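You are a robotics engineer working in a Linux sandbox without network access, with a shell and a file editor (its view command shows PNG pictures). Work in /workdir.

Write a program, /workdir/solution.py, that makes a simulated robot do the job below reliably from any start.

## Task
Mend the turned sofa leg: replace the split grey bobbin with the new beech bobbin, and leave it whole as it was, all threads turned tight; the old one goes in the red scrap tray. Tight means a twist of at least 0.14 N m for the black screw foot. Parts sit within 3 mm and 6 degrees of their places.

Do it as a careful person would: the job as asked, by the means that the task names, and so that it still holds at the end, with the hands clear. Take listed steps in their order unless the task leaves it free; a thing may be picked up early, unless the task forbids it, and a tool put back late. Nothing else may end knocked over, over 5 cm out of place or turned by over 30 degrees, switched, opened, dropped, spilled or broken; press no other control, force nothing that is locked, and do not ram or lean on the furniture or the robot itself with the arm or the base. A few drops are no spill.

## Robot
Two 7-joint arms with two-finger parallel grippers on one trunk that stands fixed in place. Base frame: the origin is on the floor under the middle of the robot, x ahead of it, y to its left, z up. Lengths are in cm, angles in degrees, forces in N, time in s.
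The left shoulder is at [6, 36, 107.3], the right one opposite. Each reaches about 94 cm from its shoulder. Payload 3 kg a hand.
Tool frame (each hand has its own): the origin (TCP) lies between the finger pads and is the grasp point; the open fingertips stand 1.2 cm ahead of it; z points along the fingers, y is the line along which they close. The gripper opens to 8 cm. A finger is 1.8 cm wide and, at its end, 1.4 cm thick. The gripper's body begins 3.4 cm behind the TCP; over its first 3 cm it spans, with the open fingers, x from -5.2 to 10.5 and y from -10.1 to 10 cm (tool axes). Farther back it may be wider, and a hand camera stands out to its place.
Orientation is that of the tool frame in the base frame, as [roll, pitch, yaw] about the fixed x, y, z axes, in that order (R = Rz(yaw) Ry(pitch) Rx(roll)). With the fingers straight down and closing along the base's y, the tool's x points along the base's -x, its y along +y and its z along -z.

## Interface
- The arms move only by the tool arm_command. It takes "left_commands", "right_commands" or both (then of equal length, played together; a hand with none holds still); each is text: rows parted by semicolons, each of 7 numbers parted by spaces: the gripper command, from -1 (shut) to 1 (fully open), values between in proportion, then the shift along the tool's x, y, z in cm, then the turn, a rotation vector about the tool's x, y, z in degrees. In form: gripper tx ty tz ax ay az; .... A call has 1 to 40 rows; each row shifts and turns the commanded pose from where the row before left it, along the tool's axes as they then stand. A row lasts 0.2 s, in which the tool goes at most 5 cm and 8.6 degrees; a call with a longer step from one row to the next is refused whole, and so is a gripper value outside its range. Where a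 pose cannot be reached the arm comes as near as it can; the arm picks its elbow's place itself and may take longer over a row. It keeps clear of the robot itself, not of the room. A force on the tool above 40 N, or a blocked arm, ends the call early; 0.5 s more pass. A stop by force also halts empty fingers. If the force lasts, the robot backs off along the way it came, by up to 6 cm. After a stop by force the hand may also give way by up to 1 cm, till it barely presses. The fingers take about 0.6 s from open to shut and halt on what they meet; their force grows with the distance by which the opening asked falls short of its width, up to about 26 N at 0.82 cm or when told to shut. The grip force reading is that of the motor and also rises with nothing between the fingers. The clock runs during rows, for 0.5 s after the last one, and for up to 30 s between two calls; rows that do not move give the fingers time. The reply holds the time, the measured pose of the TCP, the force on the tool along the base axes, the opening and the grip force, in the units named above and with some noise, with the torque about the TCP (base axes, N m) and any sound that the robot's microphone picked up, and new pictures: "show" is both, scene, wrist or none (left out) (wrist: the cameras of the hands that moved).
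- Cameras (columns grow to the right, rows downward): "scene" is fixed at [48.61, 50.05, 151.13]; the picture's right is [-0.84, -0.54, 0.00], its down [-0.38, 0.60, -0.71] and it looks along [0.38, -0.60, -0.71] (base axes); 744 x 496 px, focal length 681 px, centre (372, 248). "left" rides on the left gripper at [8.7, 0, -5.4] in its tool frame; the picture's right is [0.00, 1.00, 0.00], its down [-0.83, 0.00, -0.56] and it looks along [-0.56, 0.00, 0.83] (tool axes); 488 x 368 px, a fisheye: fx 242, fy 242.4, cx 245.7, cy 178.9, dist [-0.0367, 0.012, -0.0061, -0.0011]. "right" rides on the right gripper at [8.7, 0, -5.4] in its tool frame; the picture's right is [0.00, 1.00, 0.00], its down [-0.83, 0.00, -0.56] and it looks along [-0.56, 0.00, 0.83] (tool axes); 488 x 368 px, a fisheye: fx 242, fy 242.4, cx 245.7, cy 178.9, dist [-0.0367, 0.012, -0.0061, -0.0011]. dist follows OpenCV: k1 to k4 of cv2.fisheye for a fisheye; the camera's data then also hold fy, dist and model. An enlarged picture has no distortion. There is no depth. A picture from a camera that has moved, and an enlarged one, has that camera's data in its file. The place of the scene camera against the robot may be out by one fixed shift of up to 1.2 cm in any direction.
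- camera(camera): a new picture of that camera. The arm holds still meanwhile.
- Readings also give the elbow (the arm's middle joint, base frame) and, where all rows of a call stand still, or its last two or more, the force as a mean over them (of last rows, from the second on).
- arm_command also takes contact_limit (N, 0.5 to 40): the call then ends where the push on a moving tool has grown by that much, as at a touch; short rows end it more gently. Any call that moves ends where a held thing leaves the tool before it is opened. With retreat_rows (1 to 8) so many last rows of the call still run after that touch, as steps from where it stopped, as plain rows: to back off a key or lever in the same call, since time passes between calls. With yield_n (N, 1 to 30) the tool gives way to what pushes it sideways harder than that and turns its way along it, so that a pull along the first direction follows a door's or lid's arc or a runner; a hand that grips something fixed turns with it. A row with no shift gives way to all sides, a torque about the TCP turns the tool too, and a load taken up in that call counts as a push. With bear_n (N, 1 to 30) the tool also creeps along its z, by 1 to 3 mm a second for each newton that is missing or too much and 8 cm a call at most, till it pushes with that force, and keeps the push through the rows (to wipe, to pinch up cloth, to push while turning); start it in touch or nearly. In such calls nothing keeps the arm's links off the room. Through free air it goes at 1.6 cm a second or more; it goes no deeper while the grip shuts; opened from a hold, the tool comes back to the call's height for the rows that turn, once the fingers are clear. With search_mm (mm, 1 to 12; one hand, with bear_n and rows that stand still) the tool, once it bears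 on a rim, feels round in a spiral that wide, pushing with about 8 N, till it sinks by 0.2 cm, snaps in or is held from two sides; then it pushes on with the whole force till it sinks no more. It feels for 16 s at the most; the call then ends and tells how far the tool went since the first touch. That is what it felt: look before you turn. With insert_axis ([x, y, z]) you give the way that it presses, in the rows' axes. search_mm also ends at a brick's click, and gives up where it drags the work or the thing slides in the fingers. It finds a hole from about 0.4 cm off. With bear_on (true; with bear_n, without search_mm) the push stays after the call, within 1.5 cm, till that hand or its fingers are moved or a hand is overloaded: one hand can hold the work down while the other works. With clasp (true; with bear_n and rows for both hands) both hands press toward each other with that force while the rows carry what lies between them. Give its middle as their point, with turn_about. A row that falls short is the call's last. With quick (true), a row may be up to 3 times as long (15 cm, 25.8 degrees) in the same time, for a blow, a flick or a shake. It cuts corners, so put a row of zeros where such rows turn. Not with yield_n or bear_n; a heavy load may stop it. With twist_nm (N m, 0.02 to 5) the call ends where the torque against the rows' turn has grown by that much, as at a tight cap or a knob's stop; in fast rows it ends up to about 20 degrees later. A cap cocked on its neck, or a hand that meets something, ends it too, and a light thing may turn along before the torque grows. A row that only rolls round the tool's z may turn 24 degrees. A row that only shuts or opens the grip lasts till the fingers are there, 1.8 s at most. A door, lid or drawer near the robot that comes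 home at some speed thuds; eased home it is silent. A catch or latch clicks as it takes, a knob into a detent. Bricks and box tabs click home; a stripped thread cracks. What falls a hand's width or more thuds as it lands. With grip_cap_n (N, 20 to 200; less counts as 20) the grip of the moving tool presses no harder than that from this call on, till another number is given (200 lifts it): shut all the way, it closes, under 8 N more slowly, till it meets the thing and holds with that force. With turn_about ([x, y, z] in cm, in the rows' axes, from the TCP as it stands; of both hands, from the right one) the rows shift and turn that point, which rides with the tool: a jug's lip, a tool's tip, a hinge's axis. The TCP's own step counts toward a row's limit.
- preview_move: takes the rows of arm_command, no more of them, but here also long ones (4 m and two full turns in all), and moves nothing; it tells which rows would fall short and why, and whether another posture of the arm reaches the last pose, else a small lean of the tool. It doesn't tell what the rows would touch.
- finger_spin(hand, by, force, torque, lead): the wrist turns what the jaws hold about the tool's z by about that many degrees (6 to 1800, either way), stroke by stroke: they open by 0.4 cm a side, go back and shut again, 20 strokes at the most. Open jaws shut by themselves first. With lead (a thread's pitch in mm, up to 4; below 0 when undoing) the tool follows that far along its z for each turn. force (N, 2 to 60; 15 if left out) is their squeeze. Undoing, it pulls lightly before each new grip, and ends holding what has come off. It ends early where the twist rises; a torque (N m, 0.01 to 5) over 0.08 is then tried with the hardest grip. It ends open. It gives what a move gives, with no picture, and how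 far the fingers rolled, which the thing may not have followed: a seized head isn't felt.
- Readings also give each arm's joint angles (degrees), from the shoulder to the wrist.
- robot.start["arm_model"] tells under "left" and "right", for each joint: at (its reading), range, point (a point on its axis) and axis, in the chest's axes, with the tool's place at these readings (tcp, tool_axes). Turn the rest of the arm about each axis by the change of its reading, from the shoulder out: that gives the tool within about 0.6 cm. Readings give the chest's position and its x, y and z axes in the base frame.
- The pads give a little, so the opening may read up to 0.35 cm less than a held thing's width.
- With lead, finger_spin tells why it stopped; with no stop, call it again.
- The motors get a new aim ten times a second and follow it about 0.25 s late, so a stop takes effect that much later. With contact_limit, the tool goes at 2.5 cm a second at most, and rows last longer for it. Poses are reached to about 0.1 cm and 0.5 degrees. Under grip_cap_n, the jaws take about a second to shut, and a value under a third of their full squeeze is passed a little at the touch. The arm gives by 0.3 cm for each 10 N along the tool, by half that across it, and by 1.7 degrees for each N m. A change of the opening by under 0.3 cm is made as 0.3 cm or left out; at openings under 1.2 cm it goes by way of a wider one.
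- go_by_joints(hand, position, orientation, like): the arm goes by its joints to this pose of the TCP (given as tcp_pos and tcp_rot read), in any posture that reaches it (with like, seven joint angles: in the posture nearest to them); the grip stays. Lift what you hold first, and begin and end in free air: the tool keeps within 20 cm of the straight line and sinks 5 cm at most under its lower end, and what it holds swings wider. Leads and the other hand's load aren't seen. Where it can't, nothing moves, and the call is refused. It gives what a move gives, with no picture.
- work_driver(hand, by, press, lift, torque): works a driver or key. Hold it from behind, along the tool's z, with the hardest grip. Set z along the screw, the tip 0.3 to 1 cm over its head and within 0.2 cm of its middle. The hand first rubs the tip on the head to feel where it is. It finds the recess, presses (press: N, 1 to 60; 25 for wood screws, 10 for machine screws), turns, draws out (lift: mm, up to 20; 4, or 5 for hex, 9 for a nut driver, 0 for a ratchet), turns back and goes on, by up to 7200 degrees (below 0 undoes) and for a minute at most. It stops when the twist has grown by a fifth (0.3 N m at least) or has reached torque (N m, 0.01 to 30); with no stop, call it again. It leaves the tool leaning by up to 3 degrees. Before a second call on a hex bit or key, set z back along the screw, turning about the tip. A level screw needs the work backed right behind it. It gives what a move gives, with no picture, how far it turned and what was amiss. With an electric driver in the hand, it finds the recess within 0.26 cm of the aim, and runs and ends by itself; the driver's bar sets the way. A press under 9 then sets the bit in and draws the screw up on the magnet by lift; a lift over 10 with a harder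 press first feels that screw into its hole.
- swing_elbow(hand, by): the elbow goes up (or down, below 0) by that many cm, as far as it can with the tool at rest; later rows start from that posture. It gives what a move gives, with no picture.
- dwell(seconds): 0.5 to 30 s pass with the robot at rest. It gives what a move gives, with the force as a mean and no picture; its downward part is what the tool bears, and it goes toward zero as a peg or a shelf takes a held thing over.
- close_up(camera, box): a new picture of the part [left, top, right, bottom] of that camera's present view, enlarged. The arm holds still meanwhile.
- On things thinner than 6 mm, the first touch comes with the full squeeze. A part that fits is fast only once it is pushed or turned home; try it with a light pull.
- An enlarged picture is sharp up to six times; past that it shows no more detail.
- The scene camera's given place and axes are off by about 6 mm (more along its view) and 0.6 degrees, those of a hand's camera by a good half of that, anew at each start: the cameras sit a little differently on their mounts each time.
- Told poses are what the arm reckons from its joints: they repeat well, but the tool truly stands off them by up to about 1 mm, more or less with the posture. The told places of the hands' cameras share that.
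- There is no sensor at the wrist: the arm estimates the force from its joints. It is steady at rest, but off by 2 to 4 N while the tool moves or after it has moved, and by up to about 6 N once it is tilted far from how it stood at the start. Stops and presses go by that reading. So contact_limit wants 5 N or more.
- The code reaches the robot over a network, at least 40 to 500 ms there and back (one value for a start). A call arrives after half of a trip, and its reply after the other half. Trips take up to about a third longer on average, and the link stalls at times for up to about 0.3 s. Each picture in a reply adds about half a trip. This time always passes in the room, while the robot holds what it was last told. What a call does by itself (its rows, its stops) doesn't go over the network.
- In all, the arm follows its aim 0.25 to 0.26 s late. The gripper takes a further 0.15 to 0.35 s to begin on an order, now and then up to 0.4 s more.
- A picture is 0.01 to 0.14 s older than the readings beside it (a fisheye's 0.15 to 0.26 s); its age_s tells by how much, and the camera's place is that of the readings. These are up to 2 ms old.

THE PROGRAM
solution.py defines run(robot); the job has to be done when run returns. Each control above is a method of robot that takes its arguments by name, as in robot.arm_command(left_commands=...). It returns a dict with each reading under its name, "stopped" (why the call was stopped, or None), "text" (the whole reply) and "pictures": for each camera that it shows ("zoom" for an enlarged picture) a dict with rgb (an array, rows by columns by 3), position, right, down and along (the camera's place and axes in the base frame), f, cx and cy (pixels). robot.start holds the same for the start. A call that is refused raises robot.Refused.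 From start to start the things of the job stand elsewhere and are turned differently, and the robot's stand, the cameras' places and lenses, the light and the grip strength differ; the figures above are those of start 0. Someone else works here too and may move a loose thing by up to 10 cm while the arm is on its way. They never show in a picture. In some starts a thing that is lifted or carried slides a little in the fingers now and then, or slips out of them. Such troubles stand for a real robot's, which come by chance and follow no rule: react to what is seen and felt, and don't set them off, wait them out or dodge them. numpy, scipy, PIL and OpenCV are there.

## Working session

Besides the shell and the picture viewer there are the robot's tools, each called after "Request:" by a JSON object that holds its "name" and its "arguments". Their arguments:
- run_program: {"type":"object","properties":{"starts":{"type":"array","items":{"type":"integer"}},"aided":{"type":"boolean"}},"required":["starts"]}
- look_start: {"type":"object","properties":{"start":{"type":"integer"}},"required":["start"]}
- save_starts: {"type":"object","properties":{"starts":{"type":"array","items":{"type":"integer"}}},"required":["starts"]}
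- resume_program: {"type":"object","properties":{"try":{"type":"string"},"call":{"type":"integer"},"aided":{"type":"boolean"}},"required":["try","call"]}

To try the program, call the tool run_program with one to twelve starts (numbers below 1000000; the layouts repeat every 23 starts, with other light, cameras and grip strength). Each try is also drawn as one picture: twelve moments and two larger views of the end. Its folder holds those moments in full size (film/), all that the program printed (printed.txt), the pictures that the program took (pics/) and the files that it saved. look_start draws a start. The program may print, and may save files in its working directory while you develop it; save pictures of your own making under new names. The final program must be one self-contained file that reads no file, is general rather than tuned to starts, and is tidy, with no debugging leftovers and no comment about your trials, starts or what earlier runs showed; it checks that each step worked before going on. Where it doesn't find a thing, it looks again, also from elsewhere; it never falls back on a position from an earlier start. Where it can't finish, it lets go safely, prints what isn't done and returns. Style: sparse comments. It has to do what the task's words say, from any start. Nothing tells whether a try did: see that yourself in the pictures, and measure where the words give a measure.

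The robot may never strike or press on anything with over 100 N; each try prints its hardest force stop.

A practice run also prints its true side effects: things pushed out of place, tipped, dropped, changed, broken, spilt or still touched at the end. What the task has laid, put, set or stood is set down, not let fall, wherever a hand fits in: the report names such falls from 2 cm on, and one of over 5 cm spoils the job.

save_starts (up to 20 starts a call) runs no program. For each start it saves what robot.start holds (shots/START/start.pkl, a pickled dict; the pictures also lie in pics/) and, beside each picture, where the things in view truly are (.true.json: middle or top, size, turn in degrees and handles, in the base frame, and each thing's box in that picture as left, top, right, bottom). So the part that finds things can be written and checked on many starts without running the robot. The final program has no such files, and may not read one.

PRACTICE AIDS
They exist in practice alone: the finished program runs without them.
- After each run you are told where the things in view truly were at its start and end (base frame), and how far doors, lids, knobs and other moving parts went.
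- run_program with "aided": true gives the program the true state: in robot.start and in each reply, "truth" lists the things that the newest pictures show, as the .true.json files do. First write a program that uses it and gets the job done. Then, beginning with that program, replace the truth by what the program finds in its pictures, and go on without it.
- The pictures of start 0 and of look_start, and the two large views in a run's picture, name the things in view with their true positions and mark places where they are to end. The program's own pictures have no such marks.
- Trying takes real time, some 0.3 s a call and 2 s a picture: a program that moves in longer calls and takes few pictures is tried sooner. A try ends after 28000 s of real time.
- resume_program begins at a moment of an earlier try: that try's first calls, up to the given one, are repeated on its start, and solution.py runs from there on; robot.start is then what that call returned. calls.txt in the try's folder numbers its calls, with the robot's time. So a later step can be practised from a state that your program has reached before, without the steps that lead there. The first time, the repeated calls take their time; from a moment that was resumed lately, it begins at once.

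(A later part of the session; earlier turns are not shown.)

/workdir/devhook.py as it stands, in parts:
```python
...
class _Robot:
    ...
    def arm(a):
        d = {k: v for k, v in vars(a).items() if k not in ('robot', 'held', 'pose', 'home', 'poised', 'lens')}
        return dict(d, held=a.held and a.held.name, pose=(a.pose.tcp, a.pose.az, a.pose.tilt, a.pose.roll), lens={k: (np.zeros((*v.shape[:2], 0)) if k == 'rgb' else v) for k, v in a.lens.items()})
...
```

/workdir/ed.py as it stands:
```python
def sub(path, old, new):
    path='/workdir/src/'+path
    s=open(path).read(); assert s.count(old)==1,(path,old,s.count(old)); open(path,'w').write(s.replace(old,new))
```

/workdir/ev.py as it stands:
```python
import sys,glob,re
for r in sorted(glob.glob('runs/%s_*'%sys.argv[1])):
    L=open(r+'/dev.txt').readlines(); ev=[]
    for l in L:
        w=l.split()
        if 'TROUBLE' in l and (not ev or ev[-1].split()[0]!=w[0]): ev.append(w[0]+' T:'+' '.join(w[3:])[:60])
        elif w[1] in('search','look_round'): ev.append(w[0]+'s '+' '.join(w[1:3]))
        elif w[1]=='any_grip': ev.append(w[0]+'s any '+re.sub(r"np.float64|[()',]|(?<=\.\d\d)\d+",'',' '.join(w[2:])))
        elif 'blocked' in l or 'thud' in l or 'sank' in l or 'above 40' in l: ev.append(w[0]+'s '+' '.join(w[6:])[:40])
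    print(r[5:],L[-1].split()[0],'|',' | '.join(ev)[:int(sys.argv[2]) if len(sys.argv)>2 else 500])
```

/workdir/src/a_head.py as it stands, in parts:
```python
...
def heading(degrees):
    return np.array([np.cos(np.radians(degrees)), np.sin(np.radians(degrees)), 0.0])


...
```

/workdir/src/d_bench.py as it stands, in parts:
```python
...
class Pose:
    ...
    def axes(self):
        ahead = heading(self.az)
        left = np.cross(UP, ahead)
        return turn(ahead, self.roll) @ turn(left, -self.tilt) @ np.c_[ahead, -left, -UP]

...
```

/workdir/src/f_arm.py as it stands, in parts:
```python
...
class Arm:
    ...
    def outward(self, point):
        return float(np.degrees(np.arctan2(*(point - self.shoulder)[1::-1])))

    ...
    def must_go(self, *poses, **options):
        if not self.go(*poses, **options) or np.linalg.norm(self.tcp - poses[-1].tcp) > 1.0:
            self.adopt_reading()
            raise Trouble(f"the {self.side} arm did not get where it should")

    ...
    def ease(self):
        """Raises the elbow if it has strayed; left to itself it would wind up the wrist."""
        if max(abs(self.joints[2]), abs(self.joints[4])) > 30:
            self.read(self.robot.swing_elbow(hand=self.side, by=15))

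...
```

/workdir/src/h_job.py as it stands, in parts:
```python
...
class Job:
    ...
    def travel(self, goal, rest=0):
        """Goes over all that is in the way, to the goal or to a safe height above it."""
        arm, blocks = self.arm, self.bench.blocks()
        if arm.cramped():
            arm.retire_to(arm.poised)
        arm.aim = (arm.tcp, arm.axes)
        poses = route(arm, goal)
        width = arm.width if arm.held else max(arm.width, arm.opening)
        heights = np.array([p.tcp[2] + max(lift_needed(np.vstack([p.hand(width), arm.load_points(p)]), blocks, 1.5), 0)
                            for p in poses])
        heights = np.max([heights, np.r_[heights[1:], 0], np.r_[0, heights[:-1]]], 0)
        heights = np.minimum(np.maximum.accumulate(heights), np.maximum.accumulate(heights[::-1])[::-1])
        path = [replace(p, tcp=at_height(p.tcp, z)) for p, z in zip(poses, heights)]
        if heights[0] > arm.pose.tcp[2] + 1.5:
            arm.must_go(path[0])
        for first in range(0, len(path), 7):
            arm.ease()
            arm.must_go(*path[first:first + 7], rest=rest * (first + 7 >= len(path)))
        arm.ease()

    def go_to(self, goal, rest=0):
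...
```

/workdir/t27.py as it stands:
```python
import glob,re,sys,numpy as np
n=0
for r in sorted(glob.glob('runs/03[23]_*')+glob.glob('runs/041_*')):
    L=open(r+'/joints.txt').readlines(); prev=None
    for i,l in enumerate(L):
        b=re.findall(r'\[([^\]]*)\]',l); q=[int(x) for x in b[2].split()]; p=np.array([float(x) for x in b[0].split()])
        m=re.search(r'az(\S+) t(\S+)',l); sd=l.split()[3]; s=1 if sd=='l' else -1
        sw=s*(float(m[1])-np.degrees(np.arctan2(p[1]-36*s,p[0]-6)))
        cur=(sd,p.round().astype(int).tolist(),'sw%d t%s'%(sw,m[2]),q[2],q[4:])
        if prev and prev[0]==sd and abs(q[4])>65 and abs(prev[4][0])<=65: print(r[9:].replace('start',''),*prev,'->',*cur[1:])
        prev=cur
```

Request:
{"name": "run_program", "arguments": {"starts": [223,222,246,255,239,251,235,236,237,238,240,241], "aided": true}}

```text
start 223: the program ran to its end; ended at 632 s after 344 calls; force stops 0; side effects: none; picture: runs/045_start223/film.png
truly, at the start (base frame, cm): new beech bobbin middle [83.8, 3.9, 74.2], turned -29.0 degrees; dark leg collar middle [76.5, 1.5, 77.8], turned -90.0 degrees; grey leg baluster middle [76.5, 1.5, 79.6], turned -90.0 degrees; white leg bead middle [76.5, 1.5, 81.5], turned -90.0 degrees; brass leg ferrule middle [76.5, 1.5, 82.6], turned -90.0 degrees; black screw foot middle [76.5, 1.5, 84.1], turned -90.0 degrees; split grey bobbin middle [76.5, 1.5, 76.0], turned -90.0 degrees; scrap tray top [81.5, -13.6, 73.4], turned -92.0 degrees; green velvet swatch middle [64.0, 28.8, 74.4], turned -90.0 degrees; teal corduroy swatch middle [62.0, 36.4, 74.4], turned -90.0 degrees; ribbed card rest middle [72.0, 32.6, 73.6], turned -90.0 degrees; red canvas swatch middle [78.0, 28.8,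 74.4], turned -90.0 degrees; blue twill swatch middle [78.2, 36.4, 74.4], turned -90.0 degrees; brass post cap middle [60.0, 42.8, 73.6], turned -90.0 degrees; sample book back board middle [74.2, 45.2, 76.0], turned -90.0 degrees; brass post cap middle [60.0, 47.6, 73.6], turned -90.0 degrees
truly, at the end (base frame, cm): new beech bobbin middle [76.5, 1.5, 76.0], turned -42.0 degrees; dark leg collar middle [76.5, 1.5, 77.8], turned -81.0 degrees; grey leg baluster middle [76.5, 1.5, 79.6], turned -137.0 degrees; white leg bead middle [76.5, 1.5, 81.5], turned -88.0 degrees; brass leg ferrule middle [76.5, 1.5, 82.6], turned -90.0 degrees; black screw foot middle [76.5, 1.5, 84.1], turned 73.0 degrees; split grey bobbin middle [81.4, -13.7, 74.6], turned -162.0 degrees; scrap tray top [81.5, -13.6, 73.4], turned -92.0 degrees; brass post cap middle [60.0, 42.8, 73.6], turned -90.0 degrees; teal corduroy swatch middle [62.0, 36.4, 74.4], turned -90.0 degrees; brass post cap middle [60.0, 47.6, 73.6], turned -90.0 degrees; green velvet swatch middle [64.0, 28.8, 74.4], turned -90.0 degrees; pink linen swatch middle [63.3, 54.0, 74.4], turned -90.0 degrees
The leg is mended.
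clock 632.1

start 222: the program ran to its end; ended at 552 s after 303 calls; force stops 0; side effects: none; picture: runs/045_start222/film.png
truly, at the start (base frame, cm): new beech bobbin middle [78.8, 19.5, 74.2], turned 18.0 degrees; dark leg collar middle [76.5, 1.5, 77.8], turned -90.0 degrees; grey leg baluster middle [76.5, 1.5, 79.6], turned -90.0 degrees; white leg bead middle [76.5, 1.5, 81.5], turned -90.0 degrees; brass leg ferrule middle [76.5, 1.5, 82.6], turned -90.0 degrees; black screw foot middle [76.5, 1.5, 84.1], turned -90.0 degrees; split grey bobbin middle [76.5, 1.5, 76.0], turned -90.0 degrees; scrap tray top [75.4, -12.8, 73.4], turned -97.0 degrees; green velvet swatch middle [64.0, 28.8, 74.4], turned -90.0 degrees; teal corduroy swatch middle [62.0, 36.4, 74.4], turned -90.0 degrees; red scrap tray middle [75.4, -12.8, 74.4], turned -97.0 degrees
truly, at the end (base frame, cm): new beech bobbin middle [76.5, 1.5, 76.0], turned -49.0 degrees; dark leg collar middle [76.5, 1.5, 77.8], turned -81.0 degrees; grey leg baluster middle [76.5, 1.5, 79.6], turned -88.0 degrees; white leg bead middle [76.5, 1.5, 81.5], turned -88.0 degrees; brass leg ferrule middle [76.5, 1.5, 82.6], turned -90.0 degrees; black screw foot middle [76.5, 1.5, 84.1], turned 72.0 degrees; split grey bobbin middle [75.9, -13.2, 74.6], turned -78.0 degrees; scrap tray top [75.4, -12.8, 73.4], turned -97.0 degrees; brass post cap middle [60.0, 42.8, 73.6], turned -90.0 degrees; teal corduroy swatch middle [62.0, 36.4, 74.4], turned -90.0 degrees; brass post cap middle [60.0, 47.6, 73.6], turned -90.0 degrees; green velvet swatch middle [64.0, 28.8, 74.4], turned -90.0 degrees; pink linen swatch middle [63.3, 54.0, 74.4], turned -90.0 degrees
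The leg is mended.
clock 552.3

start 246: the program ran to its end; ended at 765 s after 350 calls; force stops 0; side effects: none; picture: runs/045_start246/film.png
truly, at the start (base frame, cm): new beech bobbin middle [83.8, 3.9, 74.2], turned -29.0 degrees; dark leg collar middle [76.5, 1.5, 77.8], turned -90.0 degrees; grey leg baluster middle [76.5, 1.5, 79.6], turned -90.0 degrees; white leg bead middle [76.5, 1.5, 81.5], turned -90.0 degrees; brass leg ferrule middle [76.5, 1.5, 82.6], turned -90.0 degrees; black screw foot middle [76.5, 1.5, 84.1], turned -90.0 degrees; split grey bobbin middle [76.5, 1.5, 76.0], turned -90.0 degrees; scrap tray top [81.5, -13.6, 73.4], turned -92.0 degrees; green velvet swatch middle [64.0, 28.8, 74.4], turned -90.0 degrees; teal corduroy swatch middle [62.0, 36.4, 74.4], turned -90.0 degrees; ribbed card rest middle [72.0, 32.6, 73.6], turned -90.0 degrees; red canvas swatch middle [78.0, 28.8, 74.4], turned -90.0 degrees; brass post cap middle [60.0, 42.8, 73.6], turned -90.0 degrees; blue twill swatch middle [78.2, 36.4, 74.4], turned -90.0 degrees; brass post cap middle [60.0, 47.6, 73.6], turned -90.0 degrees; sample book back board middle [74.2, 45.2, 76.0], turned -90.0 degrees
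truly, at the end (base frame, cm): new beech bobbin middle [76.5, 1.5, 76.0], turned -48.0 degrees; dark leg collar middle [76.5, 1.5, 77.8], turned -88.0 degrees; grey leg baluster middle [76.5, 1.5, 79.6], turned -143.0 degrees; white leg bead middle [76.5, 1.5, 81.5], turned -85.0 degrees; brass leg ferrule middle [76.5, 1.5, 82.6], turned -89.0 degrees; black screw foot middle [76.5, 1.5, 84.1], turned 73.0 degrees; split grey bobbin middle [81.4, -13.6, 74.6], turned -158.0 degrees; scrap tray top [81.5, -13.6, 73.4], turned -92.0 degrees; brass post cap middle [60.0, 42.8, 73.6], turned -90.0 degrees; teal corduroy swatch middle [62.0, 36.4, 74.4], turned -90.0 degrees; brass post cap middle [60.0, 47.6, 73.6], turned -90.0 degrees; green velvet swatch middle [64.0, 28.8, 74.4], turned -90.0 degrees; pink linen swatch middle [63.3, 54.0, 74.4], turned -90.0 degrees
The leg is mended.
clock 764.7

start 255: the program ran to its end; ended at 674 s after 356 calls; force stops 0; side effects: none; picture: runs/045_start255/film.png
truly, at the start (base frame, cm): new beech bobbin middle [84.2, 0.9, 74.2], turned -111.0 degrees; dark leg collar middle [76.5, 1.5, 77.8], turned -90.0 degrees; grey leg baluster middle [76.5, 1.5, 79.6], turned -90.0 degrees; white leg bead middle [76.5, 1.5, 81.5], turned -90.0 degrees; brass leg ferrule middle [76.5, 1.5, 82.6], turned -90.0 degrees; black screw foot middle [76.5, 1.5, 84.1], turned -90.0 degrees; split grey bobbin middle [76.5, 1.5, 76.0], turned -90.0 degrees; scrap tray top [76.1, -12.2, 73.4], turned -77.0 degrees; green velvet swatch middle [64.0, 28.8, 74.4], turned -90.0 degrees; teal corduroy swatch middle [62.0, 36.4, 74.4], turned -90.0 degrees; red canvas swatch middle [78.0, 28.8, 74.4], turned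 -90.0 degrees; ribbed card rest middle [72.0, 32.6, 73.6], turned -90.0 degrees; blue twill swatch middle [78.2, 36.4, 74.4], turned -90.0 degrees; brass post cap middle [60.0, 42.8, 73.6], turned -90.0 degrees; red scrap tray middle [76.1, -12.2, 74.4], turned -77.0 degrees
truly, at the end (base frame, cm): new beech bobbin middle [76.5, 1.5, 76.0], turned -99.0 degrees; dark leg collar middle [76.5, 1.5, 77.8], turned -88.0 degrees; grey leg baluster middle [76.5, 1.5, 79.6], turned -90.0 degrees; white leg bead middle [76.5, 1.5, 81.5], turned -138.0 degrees; brass leg ferrule middle [76.5, 1.5, 82.6], turned -90.0 degrees; black screw foot middle [76.5, 1.5, 84.1], turned 75.0 degrees; split grey bobbin middle [76.5, -12.2, 74.6], turned -146.0 degrees; scrap tray top [76.1, -12.2, 73.4], turned -77.0 degrees; brass post cap middle [60.0, 42.8, 73.6], turned -90.0 degrees; teal corduroy swatch middle [62.0, 36.4, 74.4], turned -90.0 degrees; brass post cap middle [60.0, 47.6, 73.6], turned -90.0 degrees; green velvet swatch middle [64.0, 28.8, 74.4], turned -90.0 degrees; pink linen swatch middle [63.3, 54.0, 74.4], turned -90.0 degrees
The leg is mended.
clock 674.1

start 239: the program ran to its end; ended at 692 s after 343 calls; force stops 0; side effects: none; picture: runs/045_start239/film.png
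truly, at the start (base frame, cm): new beech bobbin middle [81.5, 11.6, 74.2], turned 159.0 degrees; dark leg collar middle [76.5, 1.5, 77.8], turned -90.0 degrees; grey leg baluster middle [76.5, 1.5, 79.6], turned -90.0 degrees; white leg bead middle [76.5, 1.5, 81.5], turned -90.0 degrees; brass leg ferrule middle [76.5, 1.5, 82.6], turned -90.0 degrees; black screw foot middle [76.5, 1.5, 84.1], turned -90.0 degrees; split grey bobbin middle [76.5, 1.5, 76.0], turned -90.0 degrees; scrap tray top [75.2, -12.1, 73.4], turned -106.0 degrees; green velvet swatch middle [64.0, 28.8, 74.4], turned -90.0 degrees; teal corduroy swatch middle [62.0, 36.4, 74.4], turned -90.0 degrees; red scrap tray middle [75.2, -12.1, 74.4], turned -106.0 degrees; brass post cap middle [60.0, 42.8, 73.6], turned -90.0 degrees; ribbed card rest middle [72.0, 32.6, 73.6], turned -90.0 degrees; brass post cap middle [60.0, 47.6, 73.6], turned -90.0 degrees; red canvas swatch middle [78.0, 28.8, 74.4], turned -90.0 degrees; blue twill swatch middle [78.2, 36.4, 74.4], turned -90.0 degrees
truly, at the end (base frame, cm): new beech bobbin middle [76.5, 1.5, 76.0], turned 69.0 degrees; dark leg collar middle [76.5, 1.5, 77.8], turned -88.0 degrees; grey leg baluster middle [76.5, 1.5, 79.6], turned -89.0 degrees; white leg bead middle [76.5, 1.5, 81.5], turned -89.0 degrees; brass leg ferrule middle [76.5, 1.5, 82.6], turned -89.0 degrees; black screw foot middle [76.5, 1.5, 84.1], turned 74.0 degrees; split grey bobbin middle [75.0, -12.1, 74.6], turned -88.0 degrees; scrap tray top [75.2, -12.1, 73.4], turned -106.0 degrees; brass post cap middle [60.0, 42.8, 73.6], turned -90.0 degrees; teal corduroy swatch middle [62.0, 36.4, 74.4], turned -90.0 degrees; brass post cap middle [60.0, 47.6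, 73.6], turned -90.0 degrees; green velvet swatch middle [64.0, 28.8, 74.4], turned -90.0 degrees; pink linen swatch middle [63.3, 54.0, 74.4], turned -90.0 degrees
The leg is mended.
clock 691.8

start 251: the program ran to its end; ended at 601 s after 331 calls; force stops 0; side effects: none; picture: runs/045_start251/film.png
truly, at the start (base frame, cm): new beech bobbin middle [84.7, -7.5, 74.2], turned 54.0 degrees; dark leg collar middle [76.5, -8.5, 77.8], turned -90.0 degrees; grey leg baluster middle [76.5, -8.5, 79.6], turned -90.0 degrees; white leg bead middle [76.5, -8.5, 81.5], turned -90.0 degrees; brass leg ferrule middle [76.5, -8.5, 82.6], turned -90.0 degrees; black screw foot middle [76.5, -8.5, 84.1], turned -90.0 degrees; split grey bobbin middle [76.5, -8.5, 76.0], turned -90.0 degrees; scrap tray top [80.3, -20.7, 73.4], turned -66.0 degrees; green velvet swatch middle [64.0, 18.8, 74.4], turned -90.0 degrees; teal corduroy swatch middle [62.0, 26.4, 74.4], turned -90.0 degrees; ribbed card rest middle [72.0, 22.6, 73.6], turned -90.0 degrees; red canvas swatch middle [78.0, 18.8, 74.4], turned -90.0 degrees; blue twill swatch middle [78.2, 26.4, 74.4], turned -90.0 degrees; brass post cap middle [60.0, 32.8, 73.6], turned -90.0 degrees; brass post cap middle [60.0, 37.6, 73.6], turned -90.0 degrees; sample book back board middle [74.2, 35.2, 76.0], turned -90.0 degrees
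truly, at the end (base frame, cm): new beech bobbin middle [76.5, -8.5, 76.0], turned 60.0 degrees; dark leg collar middle [76.5, -8.5, 77.8], turned -89.0 degrees; grey leg baluster middle [76.5, -8.5, 79.6], turned -71.0 degrees; white leg bead middle [76.5, -8.5, 81.5], turned -88.0 degrees; brass leg ferrule middle [76.5, -8.5, 82.6], turned -89.0 degrees; black screw foot middle [76.5, -8.5, 84.1], turned 80.0 degrees; split grey bobbin middle [80.4, -20.6, 74.6], turned -122.0 degrees; scrap tray top [80.3, -20.7, 73.4], turned -66.0 degrees; brass post cap middle [60.0, 37.6, 73.6], turned -90.0 degrees; brass post cap middle [60.0, 32.8, 73.6], turned -90.0 degrees; pink linen swatch middle [63.3, 44.0, 74.4], turned -90.0 degrees; teal corduroy swatch middle [62.0, 26.4, 74.4], turned -90.0 degrees; green velvet swatch middle [64.0, 18.8, 74.4], turned -90.0 degrees
The leg is mended.
clock 601.2

start 235: the program ran to its end; ended at 653 s after 360 calls; force stops 0; side effects: none; picture: runs/045_start235/film.png
truly, at the start (base frame, cm): new beech bobbin middle [63.9, -3.0, 74.2], turned 173.0 degrees; dark leg collar middle [76.5, -8.5, 77.8], turned -90.0 degrees; grey leg baluster middle [76.5, -8.5, 79.6], turned -90.0 degrees; white leg bead middle [76.5, -8.5, 81.5], turned -90.0 degrees; brass leg ferrule middle [76.5, -8.5, 82.6], turned -90.0 degrees; black screw foot middle [76.5, -8.5, 84.1], turned -90.0 degrees; split grey bobbin middle [76.5, -8.5, 76.0], turned -90.0 degrees; scrap tray top [64.8, -17.2, 73.4], turned -84.0 degrees; green velvet swatch middle [64.0, 18.8, 74.4], turned -90.0 degrees; teal corduroy swatch middle [62.0, 26.4, 74.4], turned -90.0 degrees; ribbed card rest middle [72.0, 22.6, 73.6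], turned -90.0 degrees; red canvas swatch middle [78.0, 18.8, 74.4], turned -90.0 degrees; blue twill swatch middle [78.2, 26.4, 74.4], turned -90.0 degrees; brass post cap middle [60.0, 32.8, 73.6], turned -90.0 degrees; red scrap tray middle [64.8, -17.2, 74.4], turned -84.0 degrees; sample book back board middle [74.2, 35.2, 76.0], turned -90.0 degrees
truly, at the end (base frame, cm): new beech bobbin middle [76.6, -8.5, 76.0], turned -172.0 degrees; dark leg collar middle [76.5, -8.5, 77.8], turned -88.0 degrees; grey leg baluster middle [76.5, -8.5, 79.6], turned -98.0 degrees; white leg bead middle [76.5, -8.5, 81.5], turned -141.0 degrees; brass leg ferrule middle [76.5, -8.5, 82.6], turned -89.0 degrees; black screw foot middle [76.5, -8.5, 84.1], turned 72.0 degrees; split grey bobbin middle [64.8, -17.1, 74.6], turned -124.0 degrees; scrap tray top [64.8, -17.2, 73.4], turned -84.0 degrees; brass post cap middle [60.0, 37.6, 73.6], turned -90.0 degrees; brass post cap middle [60.0, 32.8, 73.6], turned -90.0 degrees; pink linen swatch middle [63.3, 44.0, 74.4], turned -90.0 degrees; teal corduroy swatch middle [62.0, 26.4, 74.4], turned -90.0 degrees; green velvet swatch middle [64.0, 18.8, 74.4], turned -90.0 degrees
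The leg is mended.
clock 652.5

start 236: the program ran to its end; ended at 600 s after 319 calls; force stops 0; side effects: none; picture: runs/045_start236/film.png
truly, at the start (base frame, cm): new beech bobbin middle [81.9, 18.1, 74.2], turned -26.0 degrees; dark leg collar middle [76.5, 1.5, 77.8], turned -90.0 degrees; grey leg baluster middle [76.5, 1.5, 79.6], turned -90.0 degrees; white leg bead middle [76.5, 1.5, 81.5], turned -90.0 degrees; brass leg ferrule middle [76.5, 1.5, 82.6], turned -90.0 degrees; black screw foot middle [76.5, 1.5, 84.1], turned -90.0 degrees; split grey bobbin middle [76.5, 1.5, 76.0], turned -90.0 degrees; scrap tray top [79.2, -11.6, 73.4], turned -118.0 degrees; green velvet swatch middle [64.0, 28.8, 74.4], turned -90.0 degrees; teal corduroy swatch middle [62.0, 36.4, 74.4], turned -90.0 degrees; brass post cap middle [60.0, 42.8, 73.6], turned -90.0 degrees; ribbed card rest middle [72.0, 32.6, 73.6], turned -90.0 degrees; brass post cap middle [60.0, 47.6, 73.6], turned -90.0 degrees; red canvas swatch middle [78.0, 28.8, 74.4], turned -90.0 degrees
truly, at the end (base frame, cm): new beech bobbin middle [76.5, 1.5, 76.0], turned -38.0 degrees; dark leg collar middle [76.5, 1.5, 77.8], turned -89.0 degrees; grey leg baluster middle [76.4, 1.5, 79.6], turned -90.0 degrees; white leg bead middle [76.5, 1.5, 81.5], turned -91.0 degrees; brass leg ferrule middle [76.5, 1.5, 82.6], turned -89.0 degrees; black screw foot middle [76.5, 1.5, 84.1], turned 73.0 degrees; split grey bobbin middle [79.1, -11.7, 74.6], turned -75.0 degrees; scrap tray top [79.2, -11.6, 73.4], turned -118.0 degrees; brass post cap middle [60.0, 42.8, 73.6], turned -90.0 degrees; teal corduroy swatch middle [62.0, 36.4, 74.4], turned -90.0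 degrees; brass post cap middle [60.0, 47.6, 73.6], turned -90.0 degrees; green velvet swatch middle [64.0, 28.8, 74.4], turned -90.0 degrees; pink linen swatch middle [63.3, 54.0, 74.4], turned -90.0 degrees
The leg is mended.
clock 599.9

start 237: the program ran to its end; ended at 557 s after 299 calls; force stops 0; side effects: none; picture: runs/045_start237/film.png
truly, at the start (base frame, cm): new beech bobbin middle [69.9, 12.0, 74.2], turned -89.0 degrees; dark leg collar middle [76.5, 1.5, 77.8], turned -90.0 degrees; grey leg baluster middle [76.5, 1.5, 79.6], turned -90.0 degrees; white leg bead middle [76.5, 1.5, 81.5], turned -90.0 degrees; brass leg ferrule middle [76.5, 1.5, 82.6], turned -90.0 degrees; black screw foot middle [76.5, 1.5, 84.1], turned -90.0 degrees; split grey bobbin middle [76.5, 1.5, 76.0], turned -90.0 degrees; scrap tray top [80.0, -9.9, 73.4], turned -74.0 degrees; green velvet swatch middle [64.0, 28.8, 74.4], turned -90.0 degrees; teal corduroy swatch middle [62.0, 36.4, 74.4], turned -90.0 degrees; ribbed card rest middle [72.0, 32.6, 73.6], turned -90.0 degrees; red canvas swatch middle [78.0, 28.8, 74.4], turned -90.0 degrees; brass post cap middle [60.0, 42.8, 73.6], turned -90.0 degrees; blue twill swatch middle [78.2, 36.4, 74.4], turned -90.0 degrees; brass post cap middle [60.0, 47.6, 73.6], turned -90.0 degrees; sample book back board middle [74.2, 45.2, 76.0], turned -90.0 degrees
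truly, at the end (base frame, cm): new beech bobbin middle [76.5, 1.5, 76.0], turned -86.0 degrees; dark leg collar middle [76.5, 1.5, 77.8], turned -90.0 degrees; grey leg baluster middle [76.5, 1.5, 79.6], turned -86.0 degrees; white leg bead middle [76.5, 1.5, 81.5], turned -88.0 degrees; brass leg ferrule middle [76.5, 1.5, 82.6], turned -90.0 degrees; black screw foot middle [76.5, 1.5, 84.1], turned 72.0 degrees; split grey bobbin middle [80.3, -9.9, 74.6], turned -108.0 degrees; scrap tray top [80.0, -9.9, 73.4], turned -74.0 degrees; brass post cap middle [60.0, 42.8, 73.6], turned -90.0 degrees; teal corduroy swatch middle [62.0, 36.4, 74.4], turned -90.0 degrees; brass post cap middle [60.0, 47.6, 73.6], turned -90.0 degrees; green velvet swatch middle [64.0, 28.8, 74.4], turned -90.0 degrees; pink linen swatch middle [63.3, 54.0, 74.4], turned -90.0 degrees
The leg is mended.
clock 557.3

start 238: the program ran to its end; ended at 746 s after 368 calls; force stops 0; side effects: none; picture: runs/045_start238/film.png
truly, at the start (base frame, cm): new beech bobbin middle [82.5, 11.5, 74.2], turned -134.0 degrees; dark leg collar middle [76.5, -3.5, 77.8], turned -90.0 degrees; grey leg baluster middle [76.5, -3.5, 79.6], turned -90.0 degrees; white leg bead middle [76.5, -3.5, 81.5], turned -90.0 degrees; brass leg ferrule middle [76.5, -3.5, 82.6], turned -90.0 degrees; black screw foot middle [76.5, -3.5, 84.1], turned -90.0 degrees; split grey bobbin middle [76.5, -3.5, 76.0], turned -90.0 degrees; scrap tray top [75.4, -15.1, 73.4], turned -83.0 degrees; teal corduroy swatch middle [62.0, 31.4, 74.4], turned -90.0 degrees; green velvet swatch middle [64.0, 23.8, 74.4], turned -90.0 degrees; brass post cap middle [60.0, 37.8, 73.6], turned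 -90.0 degrees; ribbed card rest middle [72.0, 27.6, 73.6], turned -90.0 degrees; brass post cap middle [60.0, 42.6, 73.6], turned -90.0 degrees; blue twill swatch middle [78.2, 31.4, 74.4], turned -90.0 degrees; red canvas swatch middle [78.0, 23.8, 74.4], turned -90.0 degrees; sample book back board middle [74.2, 40.2, 76.0], turned -90.0 degrees
truly, at the end (base frame, cm): new beech bobbin middle [76.5, -3.5, 76.0], turned 172.0 degrees; dark leg collar middle [76.5, -3.5, 77.8], turned -85.0 degrees; grey leg baluster middle [76.5, -3.5, 79.6], turned -87.0 degrees; white leg bead middle [76.5, -3.5, 81.5], turned -85.0 degrees; brass leg ferrule middle [76.5, -3.5, 82.6], turned -88.0 degrees; black screw foot middle [76.5, -3.5, 84.1], turned 71.0 degrees; split grey bobbin middle [75.4, -15.2, 74.6], turned -68.0 degrees; scrap tray top [75.4, -15.1, 73.4], turned -83.0 degrees; brass post cap middle [60.0, 37.8, 73.6], turned -90.0 degrees; brass post cap middle [60.0, 42.6, 73.6], turned -90.0 degrees; teal corduroy swatch middle [62.0, 31.4, 74.4], turned -90.0 degrees; pink linen swatch middle [63.3, 49.0, 74.4], turned -90.0 degrees; green velvet swatch middle [64.0, 23.8, 74.4], turned -90.0 degrees
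The leg is mended.
clock 746.1

start 240: the program ran to its end; ended at 629 s after 334 calls; force stops 0; side effects: none; picture: runs/045_start240/film.png
truly, at the start (base frame, cm): new beech bobbin middle [81.3, 15.1, 74.2], turned 48.0 degrees; dark leg collar middle [76.5, 1.5, 77.8], turned -90.0 degrees; grey leg baluster middle [76.5, 1.5, 79.6], turned -90.0 degrees; white leg bead middle [76.5, 1.5, 81.5], turned -90.0 degrees; brass leg ferrule middle [76.5, 1.5, 82.6], turned -90.0 degrees; black screw foot middle [76.5, 1.5, 84.1], turned -90.0 degrees; split grey bobbin middle [76.5, 1.5, 76.0], turned -90.0 degrees; scrap tray top [72.4, -11.8, 73.4], turned -62.0 degrees; green velvet swatch middle [64.0, 28.8, 74.4], turned -90.0 degrees; teal corduroy swatch middle [62.0, 36.4, 74.4], turned -90.0 degrees; red scrap tray middle [72.4, -11.8, 74.4], turned -62.0 degrees; brass post cap middle [60.0, 42.8, 73.6], turned -90.0 degrees; ribbed card rest middle [72.0, 32.6, 73.6], turned -90.0 degrees; brass post cap middle [60.0, 47.6, 73.6], turned -90.0 degrees; red canvas swatch middle [78.0, 28.8, 74.4], turned -90.0 degrees
truly, at the end (base frame, cm): new beech bobbin middle [76.5, 1.5, 76.0], turned 13.0 degrees; dark leg collar middle [76.5, 1.5, 77.8], turned -88.0 degrees; grey leg baluster middle [76.5, 1.5, 79.6], turned -88.0 degrees; white leg bead middle [76.6, 1.5, 81.5], turned -79.0 degrees; brass leg ferrule middle [76.5, 1.5, 82.6], turned -89.0 degrees; black screw foot middle [76.5, 1.5, 84.1], turned 71.0 degrees; split grey bobbin middle [72.4, -11.9, 74.6], turned -134.0 degrees; scrap tray top [72.4, -11.8, 73.4], turned -62.0 degrees; brass post cap middle [60.0, 42.8, 73.6], turned -90.0 degrees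; teal corduroy swatch middle [62.0, 36.4, 74.4], turned -90.0 degrees; brass post cap middle [60.0, 47.6, 73.6], turned -90.0 degrees; green velvet swatch middle [64.0, 28.8, 74.4], turned -90.0 degrees; pink linen swatch middle [63.3, 54.0, 74.4], turned -90.0 degrees
The leg is mended.
clock 628.5

start 241: the program ran to its end; ended at 667 s after 355 calls; force stops 0; side effects: none; picture: runs/045_start241/film.png
truly, at the start (base frame, cm): new beech bobbin middle [68.3, 19.4, 74.2], turned 52.0 degrees; dark leg collar middle [76.5, 1.5, 77.8], turned -90.0 degrees; grey leg baluster middle [76.5, 1.5, 79.6], turned -90.0 degrees; white leg bead middle [76.5, 1.5, 81.5], turned -90.0 degrees; brass leg ferrule middle [76.5, 1.5, 82.6], turned -90.0 degrees; black screw foot middle [76.5, 1.5, 84.1], turned -90.0 degrees; split grey bobbin middle [76.5, 1.5, 76.0], turned -90.0 degrees; scrap tray top [73.2, -12.4, 73.4], turned -79.0 degrees; red scrap tray middle [73.2, -12.4, 74.4], turned -79.0 degrees; green velvet swatch middle [64.0, 28.8, 74.4], turned -90.0 degrees; teal corduroy swatch middle [62.0, 36.4, 74.4], turned -90.0 degrees; brass post cap middle [60.0, 42.8, 73.6], turned -90.0 degrees; ribbed card rest middle [72.0, 32.6, 73.6], turned -90.0 degrees; brass post cap middle [60.0, 47.6, 73.6], turned -90.0 degrees; red canvas swatch middle [78.0, 28.8, 74.4], turned -90.0 degrees
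truly, at the end (base frame, cm): new beech bobbin middle [76.5, 1.5, 76.0], turned 91.0 degrees; dark leg collar middle [76.5, 1.5, 77.8], turned -89.0 degrees; grey leg baluster middle [76.5, 1.5, 79.6], turned -89.0 degrees; white leg bead middle [76.5, 1.5, 81.5], turned -90.0 degrees; brass leg ferrule middle [76.5, 1.5, 82.6], turned -89.0 degrees; black screw foot middle [76.5, 1.5, 84.1], turned 75.0 degrees; split grey bobbin middle [73.1, -12.6, 74.6], turned -152.0 degrees; scrap tray top [73.2, -12.4, 73.4], turned -79.0 degrees; brass post cap middle [60.0, 42.8, 73.6], turned -90.0 degrees; teal corduroy swatch middle [62.0, 36.4, 74.4], turned -90.0 degrees; brass post cap middle [60.0, 47.6, 73.6], turned -90.0 degrees; green velvet swatch middle [64.0, 28.8, 74.4], turned -90.0 degrees; pink linen swatch middle [63.3, 54.0, 74.4], turned -90.0 degrees
The leg is mended.
clock 666.7
```

```bash
cd /workdir; python3 ev.py 045 300; sed -i "s/glob.glob('runs\/03\[23\]_\*')+glob.glob('runs\/041_\*')/glob.glob('runs\/%s_*'%sys.argv[1])/" t27.py; python3 t27.py 045 | tr -d ',' | head -30; for r in runs/045_*; do echo -n "$(grep -c go_by $r/joints.txt)/$(grep -c swing $r/joints.txt) "; done
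```

```text
045_start222 547.2 | 
045_start223 627.2 | 260.9s any left bite 0.60 room 0.45 lean 16.0 1.95 | 448.8s hand): it sank and bears again, or is he
045_start235 647.1 | 397.1s search baluster
045_start236 594.5 | 
045_start237 550.7 | 
045_start238 740.2 | 351.4s search new | 373.1s any left bite 0.60 room 1.20 lean 13.0 0.49
045_start239 686.2 | 296.8s any left bite 0.63 room 1.20 lean 8.0 0.37
045_start240 623.1 | 466.7s search foot
045_start241 660.4 | 39.6s search new | 303.9s search new | 326.1s any left bite 0.73 room 1.20 lean 0.0 0.06
045_start246 758.2 | 323.1s any left bite 0.60 room 0.48 lean 16.0 1.89
045_start251 596.2 | 277.9s any right bite 0.61 room 0.70 lean 17.0 0.20 | 424.9s hand): it sank and bears again, or is he
045_start255 668.8 | 290.2s any left bite 0.22 room 0.37 lean 24.0 8.76
222 l [79 20 79] sw53 t40 -16 [-51 29 -75] -> [75 8 86] sw17 t40 -11 [-67 4 -96]
235 r [64 -12 89] sw28 t43 -54 [-8 -12 -126] -> [64 -12 89] sw28 t43 -34 [-96 6 -55]
235 r [76 -8 88] sw24 t40 -14 [-54 8 -102] -> [65 -15 91] sw9 t36 -26 [-74 -7 -98]
235 r [63 -18 82] sw40 t35 -47 [-31 -2 -95] -> [63 -18 82] sw40 t35 -28 [-73 10 -64]
235 r [65 -17 80] sw53 t35 -22 [-59 19 -64] -> [65 -17 80] sw53 t35 -7 [-71 27 -58]
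235 r [63 -7 82] sw36 t38 -44 [15 -5 -136] -> [63 -7 82] sw36 t38 -3 [-91 20 -59]
235 r [73 -8 88] sw25 t40 -24 [-52 4 -100] -> [73 -8 88] sw25 t40 -9 [-69 11 -90]
235 r [62 -13 85] sw31 t44 -53 [-6 -16 -119] -> [62 -13 85] sw31 t44 -14 [70 -26 -203]
235 r [74 -8 87] sw6 t40 -9 [-64 -4 -112] -> [73 -10 87] sw0 t40 -4 [-66 -7 -119]
235 r [66 -12 88] sw31 t31 0 [-61 17 -94] -> [62 -13 89] sw31 t44 -11 [-100 18 -54]
241 r [63 -5 81] sw31 t44 -37 [30 -16 -154] -> [63 -4 82] sw31 t44 -15 [70 -24 -203]
7/12 11/22 6/52 7/24 3/27 7/40 7/25 7/30 7/22 11/25 3/31 11/31 
```

```bash
cd /workdir && cat > e1.py <<'E'
from ed import sub
sub('f_arm.py','''        if max(abs(self.joints[2]), abs(self.joints[4])) > 30:
''','''        leans_aside = abs(self.axes[:, 2] @ heading(self.outward(self.tcp) + 90)) > 0.2
        if abs(self.joints[4]) > 35 or (abs(self.joints[2]) > 30 and not leans_aside):
''')
sub('h_job.py','''        for first in range(0, len(path), 7):
            arm.ease()
            arm.must_go(*path[first:first + 7], rest=rest * (first + 7 >= len(path)))
        arm.ease()
''','''        for first in range(0, len(path), 5):
            arm.ease()
            arm.must_go(*path[first:first + 5], rest=rest * (first + 5 >= len(path)))
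        arm.ease()
''')
E
python3 e1.py; ./build.sh devhook.py
```

```text
1542 solution.py
```

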